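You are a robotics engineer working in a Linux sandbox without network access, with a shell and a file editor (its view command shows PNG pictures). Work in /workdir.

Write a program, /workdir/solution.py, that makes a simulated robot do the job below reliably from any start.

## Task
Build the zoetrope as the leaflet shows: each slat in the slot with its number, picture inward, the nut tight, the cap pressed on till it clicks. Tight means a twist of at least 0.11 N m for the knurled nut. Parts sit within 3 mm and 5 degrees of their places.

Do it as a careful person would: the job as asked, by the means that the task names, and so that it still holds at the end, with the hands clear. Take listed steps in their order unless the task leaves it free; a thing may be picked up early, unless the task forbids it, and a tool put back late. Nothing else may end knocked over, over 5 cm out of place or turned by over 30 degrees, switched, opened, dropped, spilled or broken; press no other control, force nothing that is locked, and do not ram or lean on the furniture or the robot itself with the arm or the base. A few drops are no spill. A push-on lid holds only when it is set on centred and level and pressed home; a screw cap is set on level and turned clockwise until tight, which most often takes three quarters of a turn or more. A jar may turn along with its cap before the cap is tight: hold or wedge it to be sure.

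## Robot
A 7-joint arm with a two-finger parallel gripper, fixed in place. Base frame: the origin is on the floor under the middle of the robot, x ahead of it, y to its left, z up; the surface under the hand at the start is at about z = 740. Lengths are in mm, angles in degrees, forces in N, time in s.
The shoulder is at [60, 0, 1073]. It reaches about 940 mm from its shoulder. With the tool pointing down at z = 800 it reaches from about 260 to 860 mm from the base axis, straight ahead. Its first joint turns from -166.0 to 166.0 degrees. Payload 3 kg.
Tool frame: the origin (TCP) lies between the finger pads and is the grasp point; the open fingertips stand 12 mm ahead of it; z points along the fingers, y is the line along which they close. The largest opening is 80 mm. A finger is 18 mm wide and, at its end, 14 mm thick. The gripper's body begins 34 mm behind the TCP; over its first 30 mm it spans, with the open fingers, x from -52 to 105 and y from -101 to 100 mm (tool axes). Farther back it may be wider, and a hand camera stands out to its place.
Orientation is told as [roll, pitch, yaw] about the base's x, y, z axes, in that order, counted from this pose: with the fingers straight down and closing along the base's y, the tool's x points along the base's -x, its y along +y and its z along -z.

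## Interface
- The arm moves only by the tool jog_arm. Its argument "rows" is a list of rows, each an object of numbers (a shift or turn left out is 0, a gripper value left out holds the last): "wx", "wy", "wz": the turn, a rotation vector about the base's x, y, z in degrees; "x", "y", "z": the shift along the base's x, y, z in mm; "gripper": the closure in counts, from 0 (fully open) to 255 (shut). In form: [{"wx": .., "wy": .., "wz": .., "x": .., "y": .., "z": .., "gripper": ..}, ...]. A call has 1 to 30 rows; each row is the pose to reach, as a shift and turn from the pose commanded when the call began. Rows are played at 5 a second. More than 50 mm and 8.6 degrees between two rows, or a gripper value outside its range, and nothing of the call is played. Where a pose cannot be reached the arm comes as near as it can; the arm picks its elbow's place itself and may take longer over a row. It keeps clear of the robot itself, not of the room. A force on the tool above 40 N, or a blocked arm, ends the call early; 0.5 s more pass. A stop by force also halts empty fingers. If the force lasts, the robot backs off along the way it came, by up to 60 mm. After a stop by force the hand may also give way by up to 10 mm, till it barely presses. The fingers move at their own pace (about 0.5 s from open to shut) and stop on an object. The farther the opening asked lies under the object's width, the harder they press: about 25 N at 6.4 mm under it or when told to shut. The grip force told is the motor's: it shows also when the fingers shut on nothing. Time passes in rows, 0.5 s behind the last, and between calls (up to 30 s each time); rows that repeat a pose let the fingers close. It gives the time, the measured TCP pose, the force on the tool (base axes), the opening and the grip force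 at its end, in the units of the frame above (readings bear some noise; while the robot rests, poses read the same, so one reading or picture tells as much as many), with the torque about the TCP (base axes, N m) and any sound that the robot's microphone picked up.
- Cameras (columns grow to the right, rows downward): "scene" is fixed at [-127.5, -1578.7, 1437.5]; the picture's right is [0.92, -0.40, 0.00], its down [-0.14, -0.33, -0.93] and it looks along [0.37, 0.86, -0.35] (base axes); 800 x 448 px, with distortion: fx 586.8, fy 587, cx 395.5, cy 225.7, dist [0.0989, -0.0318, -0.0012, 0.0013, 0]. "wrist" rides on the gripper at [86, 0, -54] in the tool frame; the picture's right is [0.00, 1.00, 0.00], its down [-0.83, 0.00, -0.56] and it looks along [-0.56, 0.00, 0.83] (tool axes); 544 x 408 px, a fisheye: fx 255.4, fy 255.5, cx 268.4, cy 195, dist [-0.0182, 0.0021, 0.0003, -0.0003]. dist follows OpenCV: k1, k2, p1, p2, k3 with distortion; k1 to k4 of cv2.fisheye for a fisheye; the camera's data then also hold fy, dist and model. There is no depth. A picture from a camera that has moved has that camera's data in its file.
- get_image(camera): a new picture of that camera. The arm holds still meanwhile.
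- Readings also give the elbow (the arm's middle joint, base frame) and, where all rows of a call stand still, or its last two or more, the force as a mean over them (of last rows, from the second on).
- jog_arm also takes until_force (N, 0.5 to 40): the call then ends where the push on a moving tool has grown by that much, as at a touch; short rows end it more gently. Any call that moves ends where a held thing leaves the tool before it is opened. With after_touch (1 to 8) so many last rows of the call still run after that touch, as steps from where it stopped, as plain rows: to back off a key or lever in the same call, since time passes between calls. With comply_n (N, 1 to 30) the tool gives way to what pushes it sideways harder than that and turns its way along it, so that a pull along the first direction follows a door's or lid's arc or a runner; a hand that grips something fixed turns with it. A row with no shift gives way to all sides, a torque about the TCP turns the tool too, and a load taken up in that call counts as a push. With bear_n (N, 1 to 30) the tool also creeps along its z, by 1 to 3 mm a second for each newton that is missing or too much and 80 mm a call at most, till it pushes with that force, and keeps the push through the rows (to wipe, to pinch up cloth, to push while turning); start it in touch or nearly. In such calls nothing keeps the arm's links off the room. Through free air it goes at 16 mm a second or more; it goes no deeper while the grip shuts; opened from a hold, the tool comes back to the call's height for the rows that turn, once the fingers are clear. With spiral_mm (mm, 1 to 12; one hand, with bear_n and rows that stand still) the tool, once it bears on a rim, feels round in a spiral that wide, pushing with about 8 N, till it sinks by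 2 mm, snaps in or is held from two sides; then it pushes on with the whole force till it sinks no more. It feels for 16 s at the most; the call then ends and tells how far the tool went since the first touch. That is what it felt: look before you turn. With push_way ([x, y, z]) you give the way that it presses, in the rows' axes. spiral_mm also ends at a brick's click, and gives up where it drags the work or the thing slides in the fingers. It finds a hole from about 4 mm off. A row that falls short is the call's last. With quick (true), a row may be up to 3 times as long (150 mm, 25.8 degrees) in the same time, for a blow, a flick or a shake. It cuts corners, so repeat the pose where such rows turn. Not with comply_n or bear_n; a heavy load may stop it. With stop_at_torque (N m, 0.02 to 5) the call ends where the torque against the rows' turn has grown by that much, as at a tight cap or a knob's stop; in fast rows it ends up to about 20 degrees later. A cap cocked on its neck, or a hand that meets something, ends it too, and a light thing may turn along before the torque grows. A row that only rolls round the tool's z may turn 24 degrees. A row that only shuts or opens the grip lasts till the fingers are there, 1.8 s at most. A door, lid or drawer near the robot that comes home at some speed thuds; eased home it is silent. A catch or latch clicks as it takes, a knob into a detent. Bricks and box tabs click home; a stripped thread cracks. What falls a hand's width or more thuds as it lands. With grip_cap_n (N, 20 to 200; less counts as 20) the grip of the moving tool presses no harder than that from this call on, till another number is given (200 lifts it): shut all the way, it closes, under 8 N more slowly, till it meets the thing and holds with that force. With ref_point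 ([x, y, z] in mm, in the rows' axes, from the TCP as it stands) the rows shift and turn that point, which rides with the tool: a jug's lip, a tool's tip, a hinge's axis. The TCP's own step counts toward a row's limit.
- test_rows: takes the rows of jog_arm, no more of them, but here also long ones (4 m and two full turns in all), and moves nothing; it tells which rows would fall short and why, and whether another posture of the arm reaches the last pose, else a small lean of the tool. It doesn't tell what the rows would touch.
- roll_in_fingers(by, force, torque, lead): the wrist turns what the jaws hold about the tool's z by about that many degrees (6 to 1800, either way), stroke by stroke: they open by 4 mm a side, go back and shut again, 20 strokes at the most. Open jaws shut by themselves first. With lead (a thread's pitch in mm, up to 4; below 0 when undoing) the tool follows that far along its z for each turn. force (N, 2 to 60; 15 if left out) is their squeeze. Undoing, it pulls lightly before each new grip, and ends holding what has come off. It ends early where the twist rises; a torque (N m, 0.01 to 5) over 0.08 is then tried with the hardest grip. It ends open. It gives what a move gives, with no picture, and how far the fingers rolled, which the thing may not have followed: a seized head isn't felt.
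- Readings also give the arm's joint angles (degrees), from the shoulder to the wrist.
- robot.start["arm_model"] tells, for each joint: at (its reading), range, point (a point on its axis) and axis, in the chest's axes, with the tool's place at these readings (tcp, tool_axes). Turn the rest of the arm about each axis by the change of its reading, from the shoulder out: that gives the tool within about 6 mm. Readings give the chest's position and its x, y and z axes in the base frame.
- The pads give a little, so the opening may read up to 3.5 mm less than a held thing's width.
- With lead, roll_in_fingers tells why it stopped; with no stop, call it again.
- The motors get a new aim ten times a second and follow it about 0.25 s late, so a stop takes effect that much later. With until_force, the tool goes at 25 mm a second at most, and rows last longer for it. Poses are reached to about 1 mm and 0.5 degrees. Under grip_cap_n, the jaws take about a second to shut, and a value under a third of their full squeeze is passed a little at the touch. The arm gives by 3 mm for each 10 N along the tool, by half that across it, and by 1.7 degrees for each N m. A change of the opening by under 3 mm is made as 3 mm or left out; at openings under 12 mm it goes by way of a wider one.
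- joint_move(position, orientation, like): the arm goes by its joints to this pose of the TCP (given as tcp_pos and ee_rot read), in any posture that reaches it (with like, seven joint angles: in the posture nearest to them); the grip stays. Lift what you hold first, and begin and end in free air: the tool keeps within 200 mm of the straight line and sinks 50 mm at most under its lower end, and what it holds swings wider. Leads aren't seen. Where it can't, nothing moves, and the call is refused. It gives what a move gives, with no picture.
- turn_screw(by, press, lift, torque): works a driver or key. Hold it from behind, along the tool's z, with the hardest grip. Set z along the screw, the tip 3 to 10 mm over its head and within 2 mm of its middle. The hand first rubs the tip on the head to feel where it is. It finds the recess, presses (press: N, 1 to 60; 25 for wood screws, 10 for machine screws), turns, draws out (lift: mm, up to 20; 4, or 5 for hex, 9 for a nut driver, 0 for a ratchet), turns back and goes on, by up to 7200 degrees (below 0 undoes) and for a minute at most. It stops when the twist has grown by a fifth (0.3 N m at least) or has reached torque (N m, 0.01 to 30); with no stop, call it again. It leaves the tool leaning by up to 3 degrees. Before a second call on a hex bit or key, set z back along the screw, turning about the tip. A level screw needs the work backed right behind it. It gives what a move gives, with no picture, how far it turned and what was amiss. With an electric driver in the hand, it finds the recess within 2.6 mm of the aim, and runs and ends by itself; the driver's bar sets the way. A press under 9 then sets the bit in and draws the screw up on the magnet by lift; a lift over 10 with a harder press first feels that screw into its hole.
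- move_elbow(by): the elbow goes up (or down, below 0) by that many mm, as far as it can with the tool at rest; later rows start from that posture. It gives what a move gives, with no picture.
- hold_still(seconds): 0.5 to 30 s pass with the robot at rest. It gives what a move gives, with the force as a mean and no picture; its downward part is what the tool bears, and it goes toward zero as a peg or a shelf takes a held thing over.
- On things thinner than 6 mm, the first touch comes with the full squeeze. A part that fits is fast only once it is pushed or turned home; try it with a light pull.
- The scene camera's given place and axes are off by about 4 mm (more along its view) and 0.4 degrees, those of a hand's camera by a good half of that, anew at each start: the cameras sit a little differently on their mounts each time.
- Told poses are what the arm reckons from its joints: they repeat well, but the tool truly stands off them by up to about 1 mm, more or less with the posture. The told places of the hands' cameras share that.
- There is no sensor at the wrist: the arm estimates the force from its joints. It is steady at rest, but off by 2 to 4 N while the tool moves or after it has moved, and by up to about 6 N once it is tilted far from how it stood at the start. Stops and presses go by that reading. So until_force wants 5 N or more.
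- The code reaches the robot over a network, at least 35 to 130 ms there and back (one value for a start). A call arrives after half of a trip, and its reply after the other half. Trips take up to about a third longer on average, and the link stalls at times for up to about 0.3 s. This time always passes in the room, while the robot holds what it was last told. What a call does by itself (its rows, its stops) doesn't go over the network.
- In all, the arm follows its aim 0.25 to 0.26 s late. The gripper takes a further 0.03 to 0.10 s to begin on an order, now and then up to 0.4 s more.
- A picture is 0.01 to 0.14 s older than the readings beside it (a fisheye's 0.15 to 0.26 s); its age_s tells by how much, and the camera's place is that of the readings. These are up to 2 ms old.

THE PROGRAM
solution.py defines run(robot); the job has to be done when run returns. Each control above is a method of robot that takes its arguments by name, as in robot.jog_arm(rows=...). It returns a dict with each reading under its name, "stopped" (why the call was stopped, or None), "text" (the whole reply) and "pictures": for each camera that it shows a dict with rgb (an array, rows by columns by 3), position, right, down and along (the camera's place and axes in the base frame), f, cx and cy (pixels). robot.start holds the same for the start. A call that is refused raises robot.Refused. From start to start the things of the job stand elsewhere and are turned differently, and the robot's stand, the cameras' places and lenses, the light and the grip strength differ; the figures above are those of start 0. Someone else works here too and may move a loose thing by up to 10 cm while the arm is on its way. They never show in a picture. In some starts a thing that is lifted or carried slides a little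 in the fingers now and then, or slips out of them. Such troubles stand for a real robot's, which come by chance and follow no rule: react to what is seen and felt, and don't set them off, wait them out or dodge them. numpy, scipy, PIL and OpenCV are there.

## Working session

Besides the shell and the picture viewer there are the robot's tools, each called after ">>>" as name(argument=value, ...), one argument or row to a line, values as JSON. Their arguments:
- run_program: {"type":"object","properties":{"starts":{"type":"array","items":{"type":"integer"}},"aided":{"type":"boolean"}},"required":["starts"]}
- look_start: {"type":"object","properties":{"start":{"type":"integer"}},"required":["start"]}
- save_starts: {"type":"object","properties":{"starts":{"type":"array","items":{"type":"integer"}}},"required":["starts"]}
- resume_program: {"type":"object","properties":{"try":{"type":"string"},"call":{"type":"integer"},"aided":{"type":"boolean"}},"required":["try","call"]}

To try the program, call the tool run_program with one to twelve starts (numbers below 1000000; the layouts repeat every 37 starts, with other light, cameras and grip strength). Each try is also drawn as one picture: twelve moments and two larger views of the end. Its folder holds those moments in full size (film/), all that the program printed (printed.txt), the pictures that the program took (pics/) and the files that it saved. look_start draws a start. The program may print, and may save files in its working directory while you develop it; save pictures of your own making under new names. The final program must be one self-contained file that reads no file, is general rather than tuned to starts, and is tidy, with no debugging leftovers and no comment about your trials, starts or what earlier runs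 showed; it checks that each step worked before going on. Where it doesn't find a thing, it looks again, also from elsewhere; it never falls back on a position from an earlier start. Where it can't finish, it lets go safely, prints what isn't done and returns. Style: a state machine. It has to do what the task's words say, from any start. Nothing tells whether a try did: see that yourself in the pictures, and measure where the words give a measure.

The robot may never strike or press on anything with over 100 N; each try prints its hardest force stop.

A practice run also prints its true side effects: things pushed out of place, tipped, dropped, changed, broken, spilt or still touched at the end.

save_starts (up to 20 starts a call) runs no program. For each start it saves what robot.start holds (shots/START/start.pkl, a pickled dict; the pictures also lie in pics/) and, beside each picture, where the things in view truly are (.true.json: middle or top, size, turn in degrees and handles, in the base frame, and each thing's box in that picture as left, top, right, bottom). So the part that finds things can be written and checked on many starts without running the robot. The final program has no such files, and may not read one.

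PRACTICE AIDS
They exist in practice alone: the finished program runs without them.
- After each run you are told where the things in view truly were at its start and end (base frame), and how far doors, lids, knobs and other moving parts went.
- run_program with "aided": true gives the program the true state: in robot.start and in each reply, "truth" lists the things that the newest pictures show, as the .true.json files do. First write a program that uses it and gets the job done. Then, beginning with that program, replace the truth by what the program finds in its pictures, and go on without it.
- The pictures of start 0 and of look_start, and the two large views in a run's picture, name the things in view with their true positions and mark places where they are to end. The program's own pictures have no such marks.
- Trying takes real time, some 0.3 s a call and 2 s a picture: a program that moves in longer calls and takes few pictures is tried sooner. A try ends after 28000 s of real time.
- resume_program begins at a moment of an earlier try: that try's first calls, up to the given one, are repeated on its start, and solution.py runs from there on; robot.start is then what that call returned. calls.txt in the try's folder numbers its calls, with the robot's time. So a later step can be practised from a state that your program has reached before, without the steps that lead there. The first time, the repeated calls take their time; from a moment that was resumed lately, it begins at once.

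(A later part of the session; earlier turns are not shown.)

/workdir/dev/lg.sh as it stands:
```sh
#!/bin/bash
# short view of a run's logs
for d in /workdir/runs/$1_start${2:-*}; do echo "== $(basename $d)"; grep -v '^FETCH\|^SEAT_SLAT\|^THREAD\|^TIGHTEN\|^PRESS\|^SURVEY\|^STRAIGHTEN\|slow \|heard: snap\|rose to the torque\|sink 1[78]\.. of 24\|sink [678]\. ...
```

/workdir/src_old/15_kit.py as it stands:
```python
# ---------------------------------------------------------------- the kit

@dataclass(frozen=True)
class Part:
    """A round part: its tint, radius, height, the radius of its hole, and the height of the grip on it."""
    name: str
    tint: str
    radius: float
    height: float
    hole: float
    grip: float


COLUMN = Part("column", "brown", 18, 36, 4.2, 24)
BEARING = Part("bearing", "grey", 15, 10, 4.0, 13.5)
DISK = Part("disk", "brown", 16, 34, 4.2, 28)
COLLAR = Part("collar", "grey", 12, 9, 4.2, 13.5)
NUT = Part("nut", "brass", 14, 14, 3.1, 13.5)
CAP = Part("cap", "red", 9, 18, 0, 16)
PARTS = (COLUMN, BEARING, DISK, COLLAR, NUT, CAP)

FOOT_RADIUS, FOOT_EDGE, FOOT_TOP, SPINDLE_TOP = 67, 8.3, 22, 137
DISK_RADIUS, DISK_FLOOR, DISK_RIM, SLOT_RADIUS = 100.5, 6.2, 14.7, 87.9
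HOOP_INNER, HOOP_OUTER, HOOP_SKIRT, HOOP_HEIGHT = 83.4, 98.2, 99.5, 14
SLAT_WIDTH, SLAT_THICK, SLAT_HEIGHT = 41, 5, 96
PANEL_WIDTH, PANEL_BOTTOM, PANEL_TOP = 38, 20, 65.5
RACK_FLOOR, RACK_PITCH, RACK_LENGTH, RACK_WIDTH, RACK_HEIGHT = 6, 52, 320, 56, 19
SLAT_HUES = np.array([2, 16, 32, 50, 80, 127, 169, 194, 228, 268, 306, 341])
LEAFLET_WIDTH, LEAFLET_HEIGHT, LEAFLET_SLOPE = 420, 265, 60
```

```bash
cd /workdir; cat src/85_hand.py src/75_pilot.py src/30_arm.py
```

```text
# ---------------------------------------------------------------- holding and letting go

# Where to try again, along the thing's x and y, when it lands on a rim. The second try is sure to land on it.
HOLE_SEARCH = [(0, 0), (4.5, 0), (1.3, 0), (-1.3, 0), (0, 1.3), (0, -1.3), (2.6, 0), (-2.6, 0)]
SLOT_SEARCH = [(0, 0), (-4.5, 0), (0, 1.8), (0, -1.8), (1.5, 0), (-1.5, 0)]
# The same for a part that is on the spindle's thin tip already and lands on the shoulder below.
SHOULDER_SEARCH = [(0, 0), (0.8, 0), (-0.8, 0), (0, 0.8), (0, -0.8), (1.1, 1.1), (-1.1, -1.1), (1.1, -1.1), (-1.1, 1.1)]


class Hand:
    """Takes hold of things, feels them into their holes, and lets them go."""

    def __init__(self, arm, bench, pilot):
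        self.arm, self.bench, self.pilot = arm, bench, pilot

    @property
    def thing(self):
        return self.pilot.load and self.pilot.load[0]

    @property
    def grip(self):
        return self.pilot.load[1]

    @property
    def pose(self):
        """The pose that is commanded for the thing in the hand."""
        return self.grip.holding(self.arm.aim)

    def holds(self):
        return bool(self.pilot.load) and self.arm.gap > self.grip.width - max(2.5, self.grip.width / 6)

    def check_hold(self):
        if not self.holds():
            raise Setback("the fingers hold nothing")

    def reach_for(self, grip):
        """Goes down to a grip from above it, feeling for anything in the way; the last few mm may be given up."""
        arm = self.arm
        arm.line(grip.backed(max(20, arm.aim.place[2] - grip.place[2])), grip.opening)
        if arm.feel(grip, 12, step=5):
            short = arm.tool.place[2] - grip.place[2]
            if short > 4:
                raise Setback("the fingers met something on their way down")
            grip = grip.backed(max(0, short) + 1)
        arm.line(grip, rest=1)

    def close_on(self, grip):
        self.reach_for(grip)
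        self.arm.fingers(0)
        if not -max(2.5, grip.width / 6) < self.arm.gap - grip.width < 2.5:
            raise Setback(f"the fingers shut to {self.arm.gap:.1f} mm instead of {grip.width:.1f} mm")

    def take(self, thing, pose, grip):
        self.close_on(grip)
        miss = grip.local(self.arm.tool.place) * [1, 0, 1]
        self.pilot.load = thing, pose.relate(replace(grip, place=grip.world(miss)))
        self.bench.away.add(thing)

    def draw_out(self):
        self.arm.line(self.arm.aim.backed(24), step=8)
        self.check_hold()

    def bring(self, pose, **pace):
        """Moves what is held straight to a pose."""
        self.arm.line(pose.carry(self.grip), **pace)

    def sink(self, mouth, depth, force):
        """Lowers what is held through a pose; tells how far below that it gets, up to a depth."""
        self.bring(mouth.raised(self.pose.place[2] - mouth.place[2]), step=3, swing=2, rest=2)
        met = self.arm.feel(mouth.raised(-depth).carry(self.grip), force)
        self.check_hold()
        return mouth.place[2] - self.grip.holding(self.arm.tool).place[2] if met else depth

    def feel_in(self, mouth, depth, enough, force, shifts):
        """Lowers what is held into a slot or onto the spindle; tells whether it went to this depth at the first go.

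        Where it lands on the rim, it tries a little to the sides. A thing that has slid down in the fingers lands
        early each time, so a try also counts as in where it sinks by enough more than another one.
        """
        sinks = {}
        for over in (mouth.shifted(mouth.axes @ [*shift, 0]) for shift in shifts):
            sinks[over] = self.sink(over, depth, force)
            if sinks[over] > min(0, *sinks.values()) + enough:
                return list(sinks.values()) == [depth]
            self.arm.lift(15, step=5)
            best = max(sinks, key=sinks.get)
            if sinks[best] > sinks[over] + enough:
                self.sink(best, depth, force)
                return False
        raise Setback(f"the {self.thing.name} does not go in")

    @contextmanager
    def never_lifting(self):
        """While what is held may be fast on the spindle, a setback means letting go of it."""
        load, self.pilot.load = self.pilot.load, None
        yield
        self.pilot.load = load

    def twists(self, step, steps):
        """Turns the shut fingers step by step, and tells each time how hard that is resisted."""
        arm = self.arm
        arm.settle()
        slack = arm.moment[2]
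        for _ in range(steps):
            arm.line(arm.aim.spun(step), rest=2)
            arm.settle()
            yield arm.moment[2] - slack

    def release(self, opening, rise, rows=3, step=8.0):
        self.arm.fingers(opening, rows)
        self.pilot.load = None
        self.arm.line(self.arm.aim.backed(rise), step=step)

    def release_slat(self):
        """Opens just enough to let go, so that the fingers keep the slat upright while it settles."""
        self.release(self.grip.width + 3.5, 24, rows=8, step=6)


# ---------------------------------------------------------------- moving clear of things

class Pilot:
    """Chooses poses that the arm reaches with room to spare, and takes it there over the top of things.

    Its load is the thing in the hand with the grip on it, told in that thing's frame.
    """

    def __init__(self, arm, bench):
        self.arm, self.chain, self.bench = arm, arm.chain, bench
        self.load = None

    def room(self, grip, solids):
        """The hand's least distance from the bench and these points; the fingers may come nearer."""
        local = grip.local(solids[np.abs(solids - grip.place).max(1) < 220])
        local[:, 1] = abs(local[:, 1])
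        return min(box_distance(local, HAND), 3 * box_distance(local, grip.fingers),
                   grip.place[2] - box_depth(HAND, grip.axes) - self.bench.table)

    def link_room(self, joints, solids):
        """The least distance of the wrist and the forearm from these points."""
        tool, points, pivots = self.chain.forward(joints)
        wrist = points[5]
        near = solids[solids[:, 2] > min(wrist[2], tool.place[2] + 100) - 100]
        return min(cylinder_distance(near, tool.place, tool.axes[:, 2], -290, -105, 45),
                   cylinder_distance(near, wrist, pivots[5], -50, 135, 52),
                   cylinder_distance(near, wrist + 80 * pivots[5], pivots[4], -180, 0, 50),
                   cylinder_distance(near, wrist, pivots[4], -400, -100, 60),
                   wrist[2] - 70 - self.bench.table)

    def reaches(self, poses, solids=np.zeros((1, 3))):
        for pose in poses:
            joints = self.chain.solve(pose)
            if joints is None or self.link_room(joints, solids) < 5:
                return False
        return True

    def choose(self, grips, without=(), rises=(0,), least=4, accept=lambda grip: True):
        """The least disliked grip that has room and is in reach at all these rises; None if there is none."""
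        solids, best = self.bench.solids(without), None
        for grip in sorted(grips, key=lambda grip: grip.cost):
            if best and grip.cost >= best.cost:
                break
            way = [grip.backed(rise) for rise in rises]
            if not all(map(self.chain.spans, way)):
                continue
            room = min(self.room(pose, solids) for pose in (*way, way[0].backed(45), way[0].backed(90)))
            grip = grip.dearer(max(25 - room, 0) ** 2 / 8)
            if room > least and (not best or grip.cost < best.cost) and self.reaches(way, solids) and accept(grip):
                best = grip
        return best

    def within_reach(self, pose):
        """The nearest pose at this height and azimuth that the arm reaches; None if there is none."""
        inward = heading(self.chain.azimuth(pose.place)) * np.sign(550 - apart(pose.place, self.chain.shoulder))
        poses = (pose.shifted(by * inward) for by in range(0, 200, 10))
        return next((pose for pose in poses if self.chain.solve(pose) is not None), None)

    def aloft(self, pose):
        """The nearest pose within reach that is above everything; None if there is none."""
        return self.within_reach(pose.raised(max(0.0, self.clear_height(pose) - pose.place[2])))

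    def _climb(self, pose, height):
        """Poses from here up to a height, straight above it as far as the arm's reach allows."""
        way = [pose]
        for z in np.linspace(pose.place[2], height, int(np.ceil((height - pose.place[2]) / 30)) + 1)[1:]:
            way.append(self.within_reach(way[-1].raised(z - way[-1].place[2])))
            if way[-1] is None:
                return None
        return way

    def clear_height(self, tool):
        """The TCP's height at which the fingers and the load pass over everything but the leaflet."""
        drop = 14.0
        if self.load:
            thing, grip = self.load
            drop = max(drop, tool.place[2] - grip.holding(tool).world(thing.points)[:, 2].min())
        return self.bench.tallest() + drop + 16

    def _swing_is_clear(self, start, end, solids):
        for joints in np.linspace(start, end, int(np.abs(end - start).max() / 4) + 2):
            tool = self.chain.forward(joints)[0]
            room = min(self.room(Grip(tool.place, tool.axes), solids), self.link_room(joints, solids))
            if self.load:
                thing, grip = self.load
                room = min(room, box_distance(grip.holding(tool).local(solids), thing.box))
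            if room < 12:
                return False
        return True

    def _route(self, goal):
        """The way up, the joints to swing through and the way down."""
        arm, solids = self.arm, self.bench.solids()
        solids = solids[solids[:, 2] > self.bench.table + 60]
        lowest = max(self.clear_height(arm.aim), self.clear_height(goal), arm.aim.place[2], goal.place[2])
        for height, via in product(np.arange(lowest, max(1100, lowest + 50), 40), (False, True)):
            up, down = self._climb(arm.aim, height), self._climb(goal, height)
            end = self.chain.solve(down[-1]) if up and down else None
            if end is None:
                continue
            start = self.chain.solve(up[-1], arm.joints)
            stops = [arm.joints if start is None else start, end]
            if via:
                middle = (stops[0] + end) / 2
                stops.insert(1, np.r_[middle[0], -15, 0, 130, 0, 60, middle[6]])
            if all(self._swing_is_clear(a, b, solids) for a, b in zip(stops, stops[1:])):
                return up, stops, down[::-1]
        raise Setback("there is no clear way to the next pose")

    def travel(self, goal):
        """Goes up, swings across and comes down to a grip; empty fingers take its opening on the way."""
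        arm = self.arm
        up, stops, down = self._route(goal)
        arm.follow(up[1:])
        if not self.load and abs(arm.gap - goal.opening) > 3:
            arm.fingers(goal.opening, 1)
        legs = [joints for a, b in zip(stops, stops[1:])
                for joints in np.linspace(a, b, int(abs(b[0] - a[0]) / 60) + 2)[1:]]
        for joints in legs[:-1]:
            arm.swing_to(self.chain.forward(joints)[0], joints)
        arm.swing_to(down[0], legs[-1])
        arm.follow(down[1:])


# ---------------------------------------------------------------- the arm

class Chain:
    """The arm's kinematics, from the model that the robot tells at the start."""

    def __init__(self, start):
        model = start["arm_model"]
        chest = Pose(np.array(start["chest position"], float), np.array(start["chest axes"], float).T)
        self.rest = np.array(model["at"], float)
        self.limits = np.array(model["range"], float)
        self.points = chest.world(np.array(model["point"], float))
        self.axes = unit(np.array(model["axis"], float) @ chest.axes.T)
        self.tool = chest.carry(Pose(np.array(model["tcp"], float), np.array(model["tool_axes"], float).T))
        self.shoulder = self.points[1]
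        self.cross = np.array([np.cross(np.eye(3), axis) for axis in self.axes])

    def forward(self, joints):
        """The tool's pose, and each joint's point and axis."""
        spin, shift = np.eye(3), np.zeros(3)
        points, axes = np.empty((7, 3)), np.empty((7, 3))
        for i, a in enumerate(np.radians(joints - self.rest)):
            points[i], axes[i] = spin @ self.points[i] + shift, spin @ self.axes[i]
            k = self.cross[i]
            spin = spin @ (np.eye(3) + np.sin(a) * k + (1 - np.cos(a)) * k @ k)
            shift = points[i] - spin @ self.points[i]
        return Pose(spin @ self.tool.place + shift, spin @ self.tool.axes), points, axes

    def azimuth(self, point):
        return bearing_of(point - self.shoulder)

    def polar(self, reach, azimuth, z):
        return at(self.shoulder + reach * heading(azimuth), z)

    def spans(self, pose):
        """Whether the wrist of this pose lies within the stretched arm's length."""
        x, y, z = pose.local(self.shoulder) + 207 * UP
        return np.hypot(z, np.hypot(x, y) - 88) < 717.5

    def solve(self, pose, near=None):
        """Elbow-up joint angles for a pose, or None if it is out of reach."""
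        if not self.spans(pose):
            return None
        if near is None:
            azimuth = self.azimuth(pose.world(-207 * UP))
            near = [azimuth, 20, 0, 110, 0, 45, wrap(azimuth - bearing_of(pose.axes[:, 1]) + 135) - 45]
        joints = np.array(near, float)
        for _ in range(40):
            tool, points, pivots = self.forward(joints)
            miss = np.r_[pose.place - tool.place, 200 * np.radians(turn_between(tool.axes, pose.axes)),
                         -30 * np.radians(joints[2])]
            if np.linalg.norm(miss[:6]) < 0.3 and abs(miss[6]) < 3:
                break
            slope = np.vstack([np.cross(pivots, tool.place - points).T, 200 * pivots.T, 30 * np.eye(7)[2]])
            step = np.degrees(np.linalg.solve(slope.T @ slope + 20 * np.eye(7), slope.T @ miss))
            joints += step * min(1.0, 25 / (np.abs(step).max() + 1e-9))
            joints[3] = max(joints[3], 33.0)
        else:
            return None
        margin = np.array([50, 4, 4, 1, 4, 4, 5])
        inside = (joints > self.limits[:, 0] + margin) & (joints < self.limits[:, 1] - margin)
        return joints if inside.all() else None


class Arm:
    """Moves in absolute poses: tool is the pose last read, aim the pose last commanded."""

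    def __init__(self, robot):
        self.robot = robot
        self.chain = Chain(robot.start)
        self.errors = np.zeros(9)
        self.heard = ""
        self._note(robot.start)
        self.aim = self.tool

    def _note(self, reply):
        roll, lean, yaw = reply["ee_rot"]
        self.reply = reply
        self.tool = Pose(np.array(reply["tcp_pos"], float), tool_axes(yaw, lean, roll))
        self.joints = np.array(reply["joint angles"], float)
        self.moment = np.array(reply["moment"], float)
        self.gap = float(reply["finger_gap"])
        self.heard += "".join(line for line in reply.get("text", "").splitlines() if line.startswith("heard"))
        return reply

    @property
    def heard_click(self):
        return "snap" in self.heard or "click" in self.heard

    def _ask(self, control, **arguments):
        try:
            return self._note(getattr(self.robot, control)(**arguments))
        except self.robot.Refused as refusal:
            raise Setback(f"{control} was refused: {refusal}") from refusal

    def call(self, control, **arguments):
        """A control that leaves the commanded pose where the tool ends up."""
        self._ask(control, **arguments)
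        self.aim = self.tool
        return self.reply

    def play(self, poses, opening=None, **options):
        """Plays poses as rows; tells whether all of them were reached."""
        for first in range(0, len(poses), 30):
            rows = []
            for pose in poses[first:first + 30]:
                values = np.r_[pose.place - self.aim.place, turn_between(self.aim.axes, pose.axes)]
                rows.append(dict(zip(("x", "y", "z", "wx", "wy", "wz"), map(float, values))))
                if opening is not None:
                    rows[-1]["gripper"] = int(round(255 * (1 - min(opening, 80) / 80)))
            reply = self._ask("jog_arm", rows=rows, **options)
            if reply["stopped"] or "out of reach" in reply["text"]:
                self.aim = self.tool
                return False
            self.aim = Pose(pose.place, pose.axes)
        return True

    def follow(self, poses, opening=None):
        """Plays poses through which nothing should be in the way."""
        if not self.play(poses, opening):
            raise Setback(f"a move ended early: {self.reply['stopped'] or 'out of reach'}")

    def rows_to(self, goal, step=25.0, swing=6.0, rest=0):
        """A straight way, of at most step mm and swing degrees a row, with rows of rest at its end."""
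        shift, spin = goal.place - self.aim.place, turn_between(self.aim.axes, goal.axes)
        count = int(max(1, np.ceil(np.linalg.norm(shift) / step), np.ceil(np.linalg.norm(spin) / swing)))
        shares = [i / count for i in range(1, count + 1)] + [1.0] * rest
        return [Pose(self.aim.place + s * shift, turn(s * spin) @ self.aim.axes) for s in shares]

    def line(self, goal, opening=None, **pace):
        self.follow(self.rows_to(goal, **pace), opening)

    def lift(self, by, **pace):
        self.line(self.aim.raised(by), **pace)

    def feel(self, goal, force, step=2.0):
        """Goes towards a pose; tells whether it met something on the way."""
        return not self.play(self.rows_to(goal, step=step), until_force=force)

    def fingers(self, opening, rows=3):
        self.play([self.aim] * rows, opening)

    def swing_to(self, goal, joints):
        """A move by the joints, which also sets the elbow right; where that is refused, rows go the same way."""
        angles = Rotation.from_matrix(goal.axes @ TOOL_DOWN).as_euler("xyz", degrees=True)
        try:
            self.call("joint_move", position=goal.place.tolist(), orientation=angles.tolist(), like=joints.tolist())
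        except Setback:
            for passed in np.linspace(self.joints, joints, int(np.abs(joints - self.joints).max() / 12) + 2)[1:-1]:
                self.line(self.chain.forward(passed)[0])
            self.line(goal, rest=1)
        if self.reply["stopped"] or np.linalg.norm(self.tool.place - goal.place) > 6:
            raise Setback(f"a swing ended early: {self.reply['stopped'] or 'out of reach'}")
        self.aim = Pose(goal.place, goal.axes)

    def settle(self, seconds=0.5):
        self._ask("hold_still", seconds=seconds)

    def look(self):
        self.settle()
        picture = self.robot.get_image(camera="wrist")["pictures"]["wrist"]
        return View(Shot(picture, self.tool, self.gap), self.errors)
```

```bash
cd /workdir; cat src/20_view.py src/60_spot.py; cat dev/rec.py dev/off.py
```

```text
# ---------------------------------------------------------------- pictures

@dataclass
class Shot:
    """A picture of the wrist camera, with the tool's pose and opening."""
    picture: dict
    tool: Pose
    gap: float


class View:
    """A shot with the camera's errors taken out: its mount's shift and turn, and a bias of its told place."""

    def __init__(self, shot, errors):
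        picture = shot.picture
        axes = np.stack([picture["right"], picture["down"], picture["along"]], 1)
        self.shot = shot
        self.origin = np.asarray(picture["position"], float) + axes @ errors[:3] - errors[6:9]
        self.axes = axes @ turn(errors[3:6])
        self.focal = np.array([picture["f"], picture["fy"]])
        self.middle = np.array([picture["cx"], picture["cy"]])

    @cached_property
    def rgb(self):
        return self.shot.picture["rgb"].astype(np.float32)

    def _stretch(self, angle):
        k, s = self.shot.picture["dist"], angle * angle
        return 1 + s * (k[0] + s * (k[1] + s * (k[2] + s * k[3])))

    def pixels(self, points):
        local = (np.asarray(points, float) - self.origin) @ self.axes
        off = np.hypot(local[..., 0], local[..., 1]) + 1e-9
        angle = np.arctan2(off, local[..., 2])
        return self.middle + self.focal * local[..., :2] * (angle * self._stretch(angle) / off)[..., None]

    def rays(self, pixels):
        flat = (np.asarray(pixels, float) - self.middle) / self.focal
        bent = np.hypot(flat[..., 0], flat[..., 1]) + 1e-12
        angle = bent
        for _ in range(5):
            angle = bent / self._stretch(angle)
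        local = np.concatenate([flat * (np.sin(angle) / bent)[..., None], np.cos(angle)[..., None]], -1)
        return local @ self.axes.T

    def on_level(self, pixels, z):
        rays = self.rays(pixels)
        return self.origin + rays * ((z - self.origin[2]) / rays[..., 2])[..., None]

    def behind_hand(self, points):
        """Which points the palm or a finger hides."""
        eye = self.shot.tool.local(self.origin)
        x, y, z = np.moveaxis((points - self.origin) @ self.shot.tool.axes, -1, 0)
        front = (eye[0] - 9) / np.maximum(-x, 1e-6)
        back = np.minimum(front * (eye[0] + 9) / (eye[0] - 9), 1)
        depth, half = eye[2] + front * z, self.shot.gap / 2
        finger = ((depth < 14) & (abs(eye[1] + back * y) > half - 1.5 + 5 * (eye[2] + back * z < -7))
                  & (abs(eye[1] + front * y) < half + 17 + 0.75 * np.clip(-2 - depth, 0, 18)))
        return (front < 1) & (finger | (depth < -29))

    def sample(self, points, image=None):
        """The colours at these points, and which of them are in sight."""
        pixels = self.pixels(points)
        grid = pixels.astype(np.float32).reshape(-1, pixels.shape[-2], 2)
        image = self.rgb if image is None else image
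        values = cv2.remap(image, grid, None, cv2.INTER_LINEAR, borderMode=cv2.BORDER_REPLICATE)
        shown = ((pixels > 1) & (pixels < np.array(image.shape[1::-1]) - 2)).all(-1)
        shown &= np.linalg.norm((pixels - self.middle) / self.focal, axis=-1) < 1.05
        return values.reshape(pixels.shape[:-1] + image.shape[2:]), shown & ~self.behind_hand(points)


def level_grid(centre, z, half, step):
    """Points of a level square; rows run along x and columns along y."""
    ticks = np.arange(-round(half / step), round(half / step) + 1) * step
    x, y = np.meshgrid(centre[0] + ticks, centre[1] + ticks, indexing="ij")
    return np.stack([x, y, np.full_like(x, z, float)], -1)


def blur(image, sigma):
    return cv2.GaussianBlur(image, (0, 0), sigma)


# ---------------------------------------------------------------- spotting things by colour

# Red over green and green over blue, as logarithms, against the bench's wood.
TINTS = {"wood": (0.0, 0.0), "brown": (0.29, -0.09), "grey": (-0.18, -0.40), "green": (-0.53, -0.26),
         "red": (0.70, -0.28), "brass": (0.07, 0.55)}


def tone_of(colours):
    """Red over green, green over blue, and brightness, all as logarithms."""
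    r, g, b = np.moveaxis(np.log(colours + 4), -1, 0)
    return np.stack([r - g, g - b, g], -1)


def wood_tone(views, disk):
    """The tone of the bench round the disk."""
    points = disk.world(np.stack([ring(radius, 0, 72) for radius in (115, 125, 135)]))
    return np.median(np.concatenate([tone_of(c[shown]) for c, shown in (view.sample(points) for view in views)]), 0)


def likeness(tone, tint):
    """How much a tone, told against the bench's wood, looks like a tint and like no other."""
    near = {name: np.exp(-((tone[..., 0] - a) ** 2 + (tone[..., 1] - b) ** 2) / (0.008 + 0.09 * (a * a + b * b)))
            for name, (a, b) in TINTS.items()}
    return near[tint] / (sum(near.values()) + 0.03)


def rainbow(colours):
    """Hue as the angle of a complex number, and saturation as its size."""
    return (colours @ np.exp(2j * np.pi * np.arange(3) / 3)) / (colours.sum(-1) + 20)


class Plan:
    """What several views show on a level square."""

    def __init__(self, views, centre, half, step, wood=np.zeros(3)):
        self.grid, self.step, self.wood = level_grid(centre, centre[2], half, step), step, wood.astype(np.float32)
        self.layers = []
        for view in views:
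            colours, shown = view.sample(self.grid)
            steep = unit(view.origin - self.grid)[..., 2]
            self.layers.append((colours, (shown * np.clip(steep - 0.4, 0, 1) ** 2).astype(np.float32)))

    def mean(self, measure):
        """The views' weighted mean of a measure of colour."""
        return sum(w * measure(c) for c, w in self.layers) / (sum(w for _, w in self.layers) + 0.01)

    def tint(self, name):
        return self.mean(lambda colours: likeness(tone_of(colours) - self.wood, name))

    def darker(self, than):
        return self.mean(lambda colours: np.clip((self.wood[2] - than - np.log(colours.max(-1) + 4)) / 0.4, 0, 1))

    def bare(self):
        """Where some view shows the bench's wood."""
        return np.max([(w > 0) * likeness(tone_of(c) - self.wood, "wood") for c, w in self.layers], 0)

    def within(self, place, radius):
        return np.hypot(self.grid[..., 0] - place[0], self.grid[..., 1] - place[1]) < radius

    def ring_mean(self, image, inner, outer, twist=0):
        """The mean over a ring round each cell, optionally unwinding a phase that goes round with it."""
        reach = int(outer / self.step)
        x, y = np.mgrid[-reach:reach + 1, -reach:reach + 1] * self.step
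        kernel = ((np.hypot(x, y) >= inner) & (np.hypot(x, y) <= outer)).astype(float)
        if twist:
            return fftconvolve(image, kernel * np.exp(1j * twist * np.arctan2(-y, -x)) / kernel.sum(), "same")
        return cv2.filter2D(image.astype(np.float32), -1, kernel / kernel.sum())

    def peaks(self, score, least, spacing, most=4):
        """The cells where a score is best, best first."""
        score, found = score.copy(), []
        while len(found) < most and score.max() > least:
            found.append(np.unravel_index(score.argmax(), score.shape))
            score[self.within(self.grid[found[-1]], spacing)] = least
        return found

    def match(self, layers, facings, least, most):
        """The poses at which a pattern of boxes fits best.

        A layer is an image with its boxes: weight, depth from and to, width from and to.
        """
        reach = int(max(np.abs(boxes)[:, 1:].max() for _, boxes in layers) * 1.1 / self.step)
        x, y = np.mgrid[-reach:reach + 1, -reach:reach + 1] * self.step
        scores = np.zeros((len(facings), *self.grid.shape[:2]), np.float32)
        for score, (c, s, _) in zip(scores, heading(facings)):
            u, v = c * x + s * y, c * y - s * x
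            for image, boxes in layers:
                masks = [(weight, (u >= u0) & (u <= u1) & (v >= v0) & (v <= v1)) for weight, u0, u1, v0, v1 in boxes]
                score += cv2.filter2D(image.astype(np.float32), -1, sum(w * m / m.sum() for w, m in masks))
        return [upright(self.grid[cell], facings[scores.argmax(0)[cell]])
                for cell in self.peaks(scores.max(0), least, 200, most)]


def spot_disk(plan):
    """Places where the disk's ring of hues shows, best first."""
    swirl = plan.ring_mean(plan.mean(rainbow), 28, 78, twist=1)
    return [plan.grid[cell] for cell in plan.peaks(abs(swirl), 0.12, 100, 2)]


def slot_one(views, centre):
    """The heading of slot 1 that fits the hues round the middle of the disk's floor best."""
    angles = np.arange(0, 360, 2.0)
    points = centre + np.arange(36, 76, 6.0)[:, None, None] * heading(angles)
    hues = sum((rainbow(colours) * shown).sum(0) for colours, shown in (view.sample(points) for view in views))
    sector = np.round((angles[:, None] - angles) / 30).astype(int) % 12
    return angles[(np.exp(-1j * np.radians(Slat.HUES[sector])) @ hues).real.argmax()]


def sectors_agree(views, disk, filled):
    """Whether the hues of the sectors in sight fit the disk's pose better than any other with the same lines."""
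    hues = 0
    for view in views:
        points, _, shows = DISK.floor(disk.local(view.origin), 0, filled)
        colours, shown = view.sample(disk.world(points))
        hues = hues + (rainbow(colours) * (shows & shown)).reshape(-1, 12).sum(0)
    return np.argmax([(np.exp(-1j * np.radians(np.roll(Slat.HUES, by))) @ hues).real for by in range(12)]) == 0


def spot_round(plan, tint, inner, outer, least, masked=False):
    """Places where a ring or disc of this tint stands out from what is round it, best first."""
    alike = plan.tint(tint)
    score = plan.ring_mean(alike, inner, 0.9 * outer) - plan.ring_mean(alike, outer + 6, outer + 18)
    return [plan.grid[cell] for cell in plan.peaks(np.where(masked, 0, score), least, max(outer, 25))]


def spot_racks(plan, facing, filled=Rack.slots):
    """Rows of black slat heads that face roughly this way."""
    boxes = [(1 / len(filled), -3, 3, slot.place[1] - 18, slot.place[1] + 18) for slot in filled]
    boxes += [(-0.5, 14, 26, -150, 150), (-0.5, -26, -14, -150, 150),
              (-0.2, -3, 3, 164, 200), (-0.2, -3, 3, -200, -164)]
    return plan.match([(plan.darker(0.35), boxes)], facing + np.arange(-44, 45, 1.5), 0.15, 4)


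def spot_leaflet(plan, facing):
    """The leaflet, by its pale patch with wood round it."""
    bare, half = plan.bare(), Leaflet.WIDTH / 2
    patch = (-50, -2, -half, half)
    round_it = [(1, 2, 24, -half, half), (0.5, -50, 10, half + 4, half + 30), (0.5, -50, 10, -half - 30, -half - 4)]
    return plan.match([((1 - bare) * plan.tint("grey"), [(1, *patch)]), (bare, [(-1, *patch), *round_it])],
                      facing + np.arange(-44, 45, 2.0), 1.7, 1)


def ball_colour(views, slat):
    """The colour, as by rainbow, of the ball on a slat with this pose; 0 where no view faces it."""
    heights = np.arange(Slat.PANEL_BOTTOM + 4, Slat.PANEL_TOP - 3, 1.5)
    points = slat.world(lattice(Slat.THICK / 2, np.arange(-4, 5, 2), heights).reshape(5, -1, 3))
    total, weight = 0j, 1e-3
    for view in views:
        squareness = unit(view.origin - points[0, 0]) @ slat.axes[:, 0]
        colours, shown = view.sample(points)
        if squareness > 0.2 and shown.all():
            hues = rainbow(colours).mean(0)
            total += squareness ** 2 * hues[np.argsort(abs(hues))[-7:]].mean()
            weight += squareness ** 2
    return total / weight


def hue_error(colour, hue):
    return np.where(abs(colour) < 0.08, 180, abs(wrap(np.angle(colour, deg=True) - hue)))




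# ---- dev only
import pickle, time, traceback, builtins, os
np.set_printoptions(precision=1, suppress=True, linewidth=220)
_log = open('log.txt', 'a')
def print(*a, **k):
    builtins.print(*a, **k, file=_log, flush=True)
class Rec:
    count = 0; truth = []; calls = 0; own = 0; budget = 1500; job = None; skip = False
class OutOfBudget(BaseException): pass
class Proxy:
    """Counts calls, logs stops and sounds."""
    def __init__(self, robot): self._r = robot; self.start = robot.start; self.Refused = robot.Refused
    def __getattr__(self, name):
        def call(**k):
            Rec.calls += 1; Rec.own += 1
            if Rec.own > Rec.budget: raise OutOfBudget()
            try: o = getattr(self._r, name)(**k)
            except self._r.Refused as e:
                print('   ! refused', Rec.calls, name, str(e)[:200], {a: np.round(b).tolist() for a, b in k.items() if a != 'rows'}); raise
            text = o.get('text', '')
            heard = [l for l in text.split('\n') if 'heard' in l]
            if heard or (o.get('stopped') and ('until_force' not in k or 'left' in o['stopped'])) or 'hold nothing' in text or 'out of reach' in text:
                print('   !', Rec.calls, name, 't=%.0f' % o['t'], o['tcp_pos'], o['finger_gap'], (o.get('stopped') or '')[:150], [h[-80:] for h in heard], o['wrist_force'][2], 'reach' * ('out of reach' in text))
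            return o
        return call
THINGS = (*ORDER, FOOT, LEAFLET, *RACKS)
def key(t): return None if t is None else THINGS.index(t)
def unkey(k): return None if k is None else THINGS[k]
def pack(b):
    return dict(table=b.table, wood=b.wood, free_spots=b.free_spots, away=[key(t) for t in b.away], done=[key(t) for t in b.done],
                stands={key(t): (key(h), h.slots.index(p) if h and p in h.slots else (p.place, p.axes)) for t, (h, p) in b.stands.items()})
def unpack(b, d):
    b.table, b.wood, b.free_spots = d['table'], d['wood'], d['free_spots']
    b.away, b.done = {unkey(k) for k in d['away']}, [unkey(k) for k in d['done']]
    b.stands = {unkey(t): (unkey(h), unkey(h).slots[p] if isinstance(p, int) else Pose(*p)) for t, (h, p) in d['stands'].items()}
def _rec_look(self):
    self.settle()
    o = self.robot.get_image(camera="wrist")
    Rec.truth = o.get('truth', [])
    pic = o['pictures']['wrist']; job = Rec.job; load = job.pilot.load
    pickle.dump(dict(pic=pic, p=self.tool.place, R=self.tool.axes, gap=self.gap, errors=self.errors, truth=Rec.truth, bench=pack(job.bench), call=Rec.calls,
                     load=load and (key(load[0]), load[1].__dict__)), open('p%03d.pkl' % Rec.count, 'wb'))
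    Rec.count += 1
    if load and Rec.truth:
        thing, grip = load; pose = grip.holding(self.tool); mid = pose.world(thing.box[0, 5] / 2 * UP)
        t = min(tr(thing.name.split()[0]), key=lambda t: np.linalg.norm(t['centre'] - mid), default=None)
        if t:
            off = (t['centre'] - mid) @ self.tool.axes
            if abs(off).max() > 2.2 or t.get('tilt', 0) > 1: print('   HAND', thing.name, 'p', Rec.count - 1, 'off', off, 'tilt', t.get('tilt'), 'gap', self.gap)
    return View(Shot(pic, self.tool, self.gap), self.errors)
Arm.look = _rec_look
def tr(name):
    return [t for t in Rec.truth if name in t['name']]
def dump_state(job):
    load = job.pilot.load
    pickle.dump(dict(bench=pack(job.bench), errors=job.arm.errors, thing=key(job.thing), load=load and (key(load[0]), load[1].__dict__), lost_at=job.lost_at,
                     aim=(job.arm.aim.place, job.arm.aim.axes), dragged=[job.dragged[r] for r in RACKS], upright=job.slats_upright), open('state_%04d.pkl' % Rec.calls, 'wb'))
def resume(robot, run, call):
    d = pickle.load(open('/workdir/runs/%s/state_%04d.pkl' % (run, call), 'rb'))
    first = pickle.load(open('/workdir/runs/%s/start.pkl' % run, 'rb'))
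    p = Proxy(robot); p.start = {**first, **{k: v for k, v in robot.start.items() if k != 'arm_model'}}
    job = Rec.job = Job(p); unpack(job.bench, d['bench']); job.arm.errors = d['errors']; job.thing = unkey(d['thing']); job.lost_at = d['lost_at']
    job.pilot.load = d['load'] and (unkey(d['load'][0]), Grip(**d['load'][1])); job.arm.aim = Pose(*d['aim']); job.dragged = dict(zip(RACKS, d['dragged'])); job.slats_upright = d.get('upright', False)
    Rec.calls = call; pickle.dump(first, open('start.pkl', 'wb'))
    return job
def fresh(robot):
    pickle.dump({k: v for k, v in robot.start.items() if k not in ('pictures', 'truth')}, open('start.pkl', 'wb'))
    Rec.job = Job(Proxy(robot))
    return Rec.job
_step = Job.step
def step(self, state):
    dump_state(self)
    if state in (State.RECOVER, State.SEARCH, State.GIVE_UP): print('  TROUBLE', self.trouble)
    if state is not State.CHOOSE: print('%s %s t=%.0f p=%d c=%d' % (state.name, self.thing and self.thing.name, self.arm.reply['t'], Rec.count, Rec.calls))
    t0 = time.process_time()
    r = _step(self, state)
    if time.process_time() - t0 > 6: print('   slow', state.name, round(time.process_time() - t0))
    return r
Job.step = step
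_sink = Hand.sink
def sink(self, mouth, depth, force):
    r = _sink(self, mouth, depth, force)
    if r != depth: print('   sink %.1f of %.1f' % (r, depth), mouth.place, self.arm.reply['wrist_force'])
    return r
Hand.sink = sink
_ml = Job.measure_leans
def ml(self):
    r = _ml(self); print('   leans', np.array(list(r[0].values())), 'p', Rec.count)
    if HOOP in self.bench.done:
        fit = fit_outline(r[1], HOOP.outline, self.bench.home(HOOP).raised(2), TILTING, 7)
        print('   hoop', fit.pose.place - self.bench.home(HOOP).place, 'tilt %.1f share %.2f' % (fit.pose.tilt, fit.share()))
    return r
Job.measure_leans = ml
_take = Hand.take
def take(self, thing, pose, grip):
    if grip.axes[2, 2] > -0.999 or grip.cost > 15: print('   grip', thing.name, 'tilt %.0f cost %.0f w %.0f' % (180 - grip.tilt, grip.cost, grip.width), grip.true)
    return _take(self, thing, pose, grip)
Hand.take = take
def versus(thing, pose):
    mid = pose.world(thing.middle); t = min(tr(thing.name.split()[0]), key=lambda t: np.linalg.norm(t['centre'] - mid), default=None)
    return '%s tilt %.0f' % (mid.round(), pose.tilt) + (' true tilt %s err %s' % (t.get('tilt'), (mid - t['centre']).round()) if t else '')
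_best = Hunt.best
def best(self, guesses, seeds):
    r = _best(self, guesses, seeds); print('   hunt p%d' % Rec.count, ' '.join('%.2f' % v[0] for v in r), versus(self.thing, r[0][1])); return r
Hunt.best = best
_ef = Bench.enter_fallen
def ef(self, thing, pose):
    _ef(self, thing, pose); print('   FOUND', thing.name, self.holder(thing) and self.holder(thing).name, versus(thing, self.pose(thing)))
Bench.enter_fallen = ef
_mh = Scout.measure_held
def mh(self, spin):
    thing, a = self.pilot.load; _mh(self, spin); b = self.pilot.load[1]; tool = self.arm.tool
    print('   held', (b.holding(tool).place - a.holding(tool).place) @ tool.axes, 'turn %.1f' % angle_between(a.axes, b.axes), versus(thing, b.holding(tool)))
Scout.measure_held = mh
_gu = Job.give_up
def gu(self):
    # dev: go on past a slat that is lost, to see more of the job
    if Rec.skip and self.thing in SLATS and self.thing not in self.bench.done and not self.hand.thing and self.count('skip') < 4:
        print('   SKIP', self.thing.name, [(t['centre'], t['yaw'], t['tilt']) for t in tr('slat') if t.get('tilt', 0) > 5])
        self.bench.done.append(self.thing); self.bench.away.add(self.thing); return State.CHOOSE
    return _gu(self)
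Job.give_up = gu
def guarded(f):
    try: f()
    except OutOfBudget: print('OUT OF BUDGET')
    except Exception: print(traceback.format_exc())
    print('END calls', Rec.calls, 'done', len(Rec.job.bench.done))
def run(robot):
    guarded(fresh(robot).run)
_tw = Hand.twists
def tw(self, step, steps):
    seen = []
    for t in _tw(self, step, steps):
        seen.append(round(t, 2)); print('   twist', seen, 'grip', self.arm.reply['grasp_force']); yield t
Hand.twists = tw
import sys, os, builtins; sys.path.insert(0,'/workdir/dev')
os.chdir('/workdir/tmp')
exec(open('/workdir/dev/sol.py').read() + open('/workdir/dev/rec.py').read().split('def _rec_look')[0])
print = builtins.print
from vu import load, save, mont, plane
import glob
np.set_printoptions(precision=2, suppress=True, linewidth=170)
def S(f):
    d = load(f); return Shot(d['pic'], Pose(np.array(d['p']), d['R']), d['gap'])
def draw(v, outline=None, fit=None, i=0, s=1.5, crop=None, pose=None, im=None):
    if im is None: im = cv2.resize(v.shot.picture['rgb'], None, fx=s, fy=s, interpolation=cv2.INTER_CUBIC)
    if outline is None: return im
    pose = pose or fit.pose
    pts, _, shows = outline(pose.local(v.origin))
    Q = (v.pixels(pose.world(pts)) + .5) * s - .5
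    for p, a, g in zip(Q, fit.seen[i] if fit else shows, fit.met[i] if fit else shows):
        if a: cv2.circle(im, tuple(p.round().astype(int)), 1, (0, 255, 0) if g else (0, 0, 255), -1)
    if crop:
        c = Q.mean(0).astype(int); im = np.pad(im, ((crop, crop), (crop, crop), (0, 0)))[max(c[1], 0):c[1] + 2 * crop, max(c[0], 0):c[0] + 2 * crop]
    return im
def out(ims, cols, f='a'): save('/workdir/tmp/%s.png' % f, mont(ims, cols))
T = load('/workdir/data/T.pkl')
def true(s, n):
    k = [k for k in T[s] if n in k]
    return T[s][k[0]] if k else []
def surv(s):
    f = '/workdir/data/%d/cal.pkl' % s
    e, t = load(f) if os.path.exists(f) else (np.zeros(9), 740.0)
    return [View(S(f), e) for f in ['/workdir/data/%d/s%d.pkl' % (s, k) for k in range(11)] if os.path.exists(f)], t
def P(run, i, e=None):
    """run like '033_start0'; picture i"""
    d = load('/workdir/runs/%s/p%03d.pkl' % (run, i))
    v = View(Shot(d['pic'], Pose(np.array(d['p']), d['R']), d['gap']), d['errors'] if e is None else e); v.truth = d['truth']; v.d = d
    return v
class FakeRobot:
    def __init__(self, s): self.start = load('/workdir/shots/%d/start.pkl' % (s % 37))
def job_at(run, i):
    """The job as it stood at picture i of a run."""
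    v = P(run, i); job = Job(FakeRobot(0)); job.arm.chain = Chain(load('/workdir/runs/%s/start.pkl' % run))
    unpack(job.bench, v.d['bench']); job.arm.errors = v.d['errors']; job.arm.aim = job.arm.tool = v.shot.tool
    job.pilot.load = v.d['load'] and (unkey(v.d['load'][0]), Grip(**v.d['load'][1]))
    return job
def layout(s):
    job = Job(FakeRobot(s)); unpack(job.bench, load('/workdir/data/%d/bench2.pkl' % s)); return job
```

```bash
cd /workdir; sed -n 57,92p src/15_kit.py; for f in t14 t18 t23 t21 y7; do echo "--- $f"; cat dev/$f.py; done; dev/lg.sh 044 100 200 | tail -32
```

```text
class Thing:
    name = ""
    slots = ()
    rests = flips = (0 * UP,)
    stances = ()
    tips = (0, 12, -12, 24, -24)
    slant, rise = 4, 45

    @cached_property
    def box(self):
        return np.stack([self.points.min(0), self.points.max(0)], 1).reshape(1, 6)

    @cached_property
    def middle(self):
        return self.box[0, 5] / 2 * UP

    @cached_property
    def straight(self):
        """The grips from straight above."""
        return [grip for grip in self.grips if grip.cost == 0]

    def ups(self, up):
        """The directions in it that point up when it lies flat, which may depend on the one that does now."""
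        return [turn(rest)[2] for rest in self.rests]

    def lying(self, spot, axes):
        """Its pose with these axes, its middle over a spot, and its lowest point as high as that."""
        return Pose(spot - at(axes @ self.middle, (self.points @ axes[2]).min()), axes)


class Round(Thing):
    """A small turned part with a hole through it, which is the same either way up."""
    rests = flips = (0 * UP, 180 * SIDE)
    tips = tuple(range(-36, 37, 12))
    slides, slant = True, 20
--- t14
from drops import *
kind=sys.argv[1]; ims=[]; only=sys.argv[2:] 
cases=list(drops())+[('039_start10',SLATS[5],64,70,np.array([420,351,1050.])),('039_start16',SLATS[7],75,81,np.array([594,107,900.])),('038_start0',COLUMN,23,29,np.array([498,369,920.])),('041_start10',SLATS[8],73,77,np.array([65,502,1020.]))]
for n,(run,thing,a,b,p) in enumerate(cases):
    if (thing in SLATS)!=(kind=='s') or (only and str(n) not in only): continue
    job=job_at(run,a); vs=[P(run,i) for i in range(a,b)]; t0=time.time()
    h=Hunt(thing,vs,job.bench)
    res=h.best([job.bench.pose(thing),job.bench.home(thing)],h.seeds(p,200,job.arm.chain.shoulder))
    q,pose=res[0]; mid=pose.world(thing.middle)
    ts=[t for v in vs for t in v.truth if thing.name.split()[0] in t['name']]; t=min(ts,key=lambda t:np.linalg.norm(t['centre']-mid),default=None)
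    print(n,run[9:],thing.name,' '.join('%.2f'%r[0] for r in res[:3]),'m %.2f'%np.divide(*h.score(mid[None],pose.axes[None]))[0],'tilt %.0f'%pose.tilt,t and '%d %s'%(t['tilt'],(mid-t['centre']).round()),flush=True)
    fit=fit_outline(vs,thing.outline,pose,FREE/200,1)
    i=int(fit.seen.sum(1).argmax()) if kind=='r' else int(np.argmax([abs(unit(pose.local(v.origin)-thing.middle)[0])*(s.sum()>12) for v,s in zip(vs,fit.seen)])); im=draw(vs[i],thing.outline,fit,i,s=1.5 if kind=='s' else 4,crop=120).copy(); im=np.pad(im,((0,240-im.shape[0]),(0,240-im.shape[1]),(0,0)))
    cv2.putText(im,'%d %s'%(n,thing.name),(3,14),0,.5,(255,255,0),2); ims.append(im)
out(ims,7,kind)
--- t18
from off import *
import time
def job_state(run, call):
    d = load('/workdir/runs/%s/state_%04d.pkl' % (run, call)); job = Job(FakeRobot(0)); job.arm.chain = job.pilot.chain = Chain(load('/workdir/runs/%s/start.pkl' % run))
    job.planner = Planner(job.arm, job.bench)
    unpack(job.bench, d['bench']); job.arm.errors = d['errors']; job.arm.aim = job.arm.tool = Pose(*d['aim']); job.thing = unkey(d['thing'])
    job.pilot.load = d['load'] and (unkey(d['load'][0]), Grip(**d['load'][1]))
    return job
def why(job, thing):
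    b, pl = job.bench, job.planner.pilot
    pose = b.pose(thing); ground = max(b.table, pose.world(thing.points)[:, 2].min()); solids = b.solids((thing,))
    print(thing.name, pose.world(thing.middle), pose.axes)
    c = Counter(); rows = []
    for g0 in thing.grips:
        g = pose.carry(g0).over(ground)
        if not from_above(g): continue
        way = [g.backed(r) for r in (0, thing.rise)]
        sp = [bool(pl.chain.spans(w)) for w in way]
        room = [round(pl.room(p, solids), 1) for p in (*way, way[0].backed(45), way[0].backed(90))]
        re = [pl.reaches([w], solids) for w in way]
        rows.append((g0.true, round(g0.cost), round(180 - g.tilt), sp, room, re))
    for r in rows[:: max(1, len(rows) // 24)]: print('  ', r)
if __name__ == '__main__':
    for run, call in (('042_start13', 467), ('042_start13', 595)):
        job = job_state(run, call); why(job, job.thing)
--- t23
from t21 import *
import re
rows = {}
for run in ['044_start%d' % s for s in range(100, 112)] + ['039_start%d' % s for s in (1, 6, 10, 11, 14, 16, 25)]:
    for m in re.finditer(r'^THREAD (column|bearing|collar|nut|cap) t=\d+ p=(\d+)', open('/workdir/runs/%s/log.txt' % run).read(), re.M):
        thing = next(t for t in STACK if t.name == m[1]); i = int(m[2]) - 1
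        if (run, thing) in rows: continue
        v = P(run, i); j = job_at(run, i + 1); old = j.bench.pose(thing); r = []
        for bevel in (0.1, 0.3, 0.6, 0.9):
            thing.bevel = bevel
            f = fit_outline([v], thing.outline, upright(old.place + [1, 1, 0]), SLIDING, 5)
            r.append((f.share(), *((f.pose.place - old.place) @ v.shot.tool.axes)[:2]))
        rows[run, thing] = r
for thing in STACK:
    a = np.array([r for (run, t), r in rows.items() if t is thing])
    if len(a): print(thing.name, len(a), 'share min', a[:, :, 0].min(0), 'med', np.median(a[:, :, 0], 0), 'shift', np.median(a[:, :, 1], 0), a[:, :, 1].std(0))
--- t21
from off import *
def crop(v, p, half=45, s=4):
    c = v.pixels(np.array(p, float)).round().astype(int); im = np.pad(v.shot.picture['rgb'], ((half, half), (half, half), (0, 0)))
    c = np.clip(c, 0, [543, 407]); return cv2.resize(im[c[1]:c[1] + 2 * half, c[0]:c[0] + 2 * half], None, fx=s, fy=s, interpolation=cv2.INTER_CUBIC)
def truth(v, name): return [(t['centre'], t.get('tilt'), t.get('size')) for t in v.truth if name in t['name']]
if __name__ == '__main__':
    ims = []
    for run, name, thing, idx in (('044_start100', 'nut', NUT, (34, 35, 39, 40)), ('044_start103', 'nut', NUT, (35, 36, 40, 41)), ('044_start104', 'nut', NUT, (34, 35, 39, 40)), ('044_start111', 'cap', CAP, (37, 38, 42, 43))):
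        for i in idx:
            v = P(run, i); j = job_at(run, i); ld = j.pilot.load
            p = ld[1].holding(v.shot.tool).world(thing.middle) if ld else j.bench.pose(thing).world(thing.middle)
            t = truth(v, name); print(run, i, p, t)
            if t: p = t[0][0]
            ims.append(crop(v, p, s=3))
    out(ims, 4)
--- y7


def run(robot):
    job = resume(robot, '042_start13', 253); arm = job.arm
    for i in range(14):
        arm.play(arm.rows_to(arm.aim.raised(-1.2), rest=2))
        builtins.print(i, arm.aim.place[2].round(1), arm.tool.place, arm.reply['wrist_force'], arm.gap, arm.reply['grasp_force'], arm.heard, arm.reply['stopped'])
        if arm.heard_click: break
   hunt p273 0.48 0.25 0.20 0.16 0.12 0.00 -0.01 [427. 336. 808.] tilt 36
   hunt p277 0.31 0.29 0.29 0.28 [420. 330. 814.] tilt 10
  TROUBLE there is no place to look from
  TROUBLE the nut is not where it was
SEARCH nut t=2038 p=277 c=1044
   hunt p281 0.00 -0.02 [388. 279. 859.] tilt 0
   hunt p285 0.18 0.00 -0.01 [477. 277. 847.] tilt 18
   hunt p292 0.42 0.22 0.10 0.10 0.07 0.00 -0.01 [423. 331. 808.] tilt 40
   hunt p296 0.32 0.31 0.29 0.26 [422. 331. 811.] tilt 15
  TROUBLE there is no place to look from
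  TROUBLE the nut is not where it was
SEARCH nut t=2156 p=296 c=1108
   hunt p300 0.00 -0.01 [388. 279. 859.] tilt 0
   hunt p304 0.30 0.13 0.00 -0.01 [475. 273. 848.] tilt 22
   hunt p308 -0.06 -0.09 -0.10 -0.47 [459. 289. 850.] tilt 74
   hunt p315 0.37 0.28 0.28 0.17 0.11 0.00 -0.01 [425. 333. 808.] tilt 34
   hunt p319 0.32 0.31 0.28 0.26 [423. 333. 811.] tilt 10
  TROUBLE there is no place to look from
  TROUBLE the nut is not where it was
SEARCH nut t=2298 p=319 c=1187
   hunt p323 0.00 -0.00 [388. 279. 859.] tilt 0
   hunt p327 0.27 0.00 -0.01 [476. 273. 849.] tilt 21
   hunt p331 -0.08 -0.13 -0.15 -0.40 [461. 288. 854.] tilt 80
   hunt p338 0.47 0.39 0.16 0.14 0.11 0.00 -0.01 [427. 335. 808.] tilt 37
   hunt p342 0.35 0.29 0.27 0.25 [422. 330. 813.] tilt 24
   hunt p346 -0.13 -0.21 -0.24 -0.32 [ 977. -295.  870.] tilt 50
   hunt p353 0.25 0.14 0.10 0.09 0.03 0.00 -0.00 [423. 331. 809.] tilt 15
   hunt p357 0.31 0.30 0.28 0.26 [420. 330. 809.] tilt 24
  TROUBLE the nut is not to be found
GIVE_UP nut t=2532 p=357 c=1312
Stopped, as the nut is not to be found. Not done: nut, cap, slat 1, slat 2, slat 3, slat 4, slat 5, slat 6, slat 7, slat 8, slat 9, slat 10, slat 11, slat 12, hoop
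END calls 1314 done 4
```

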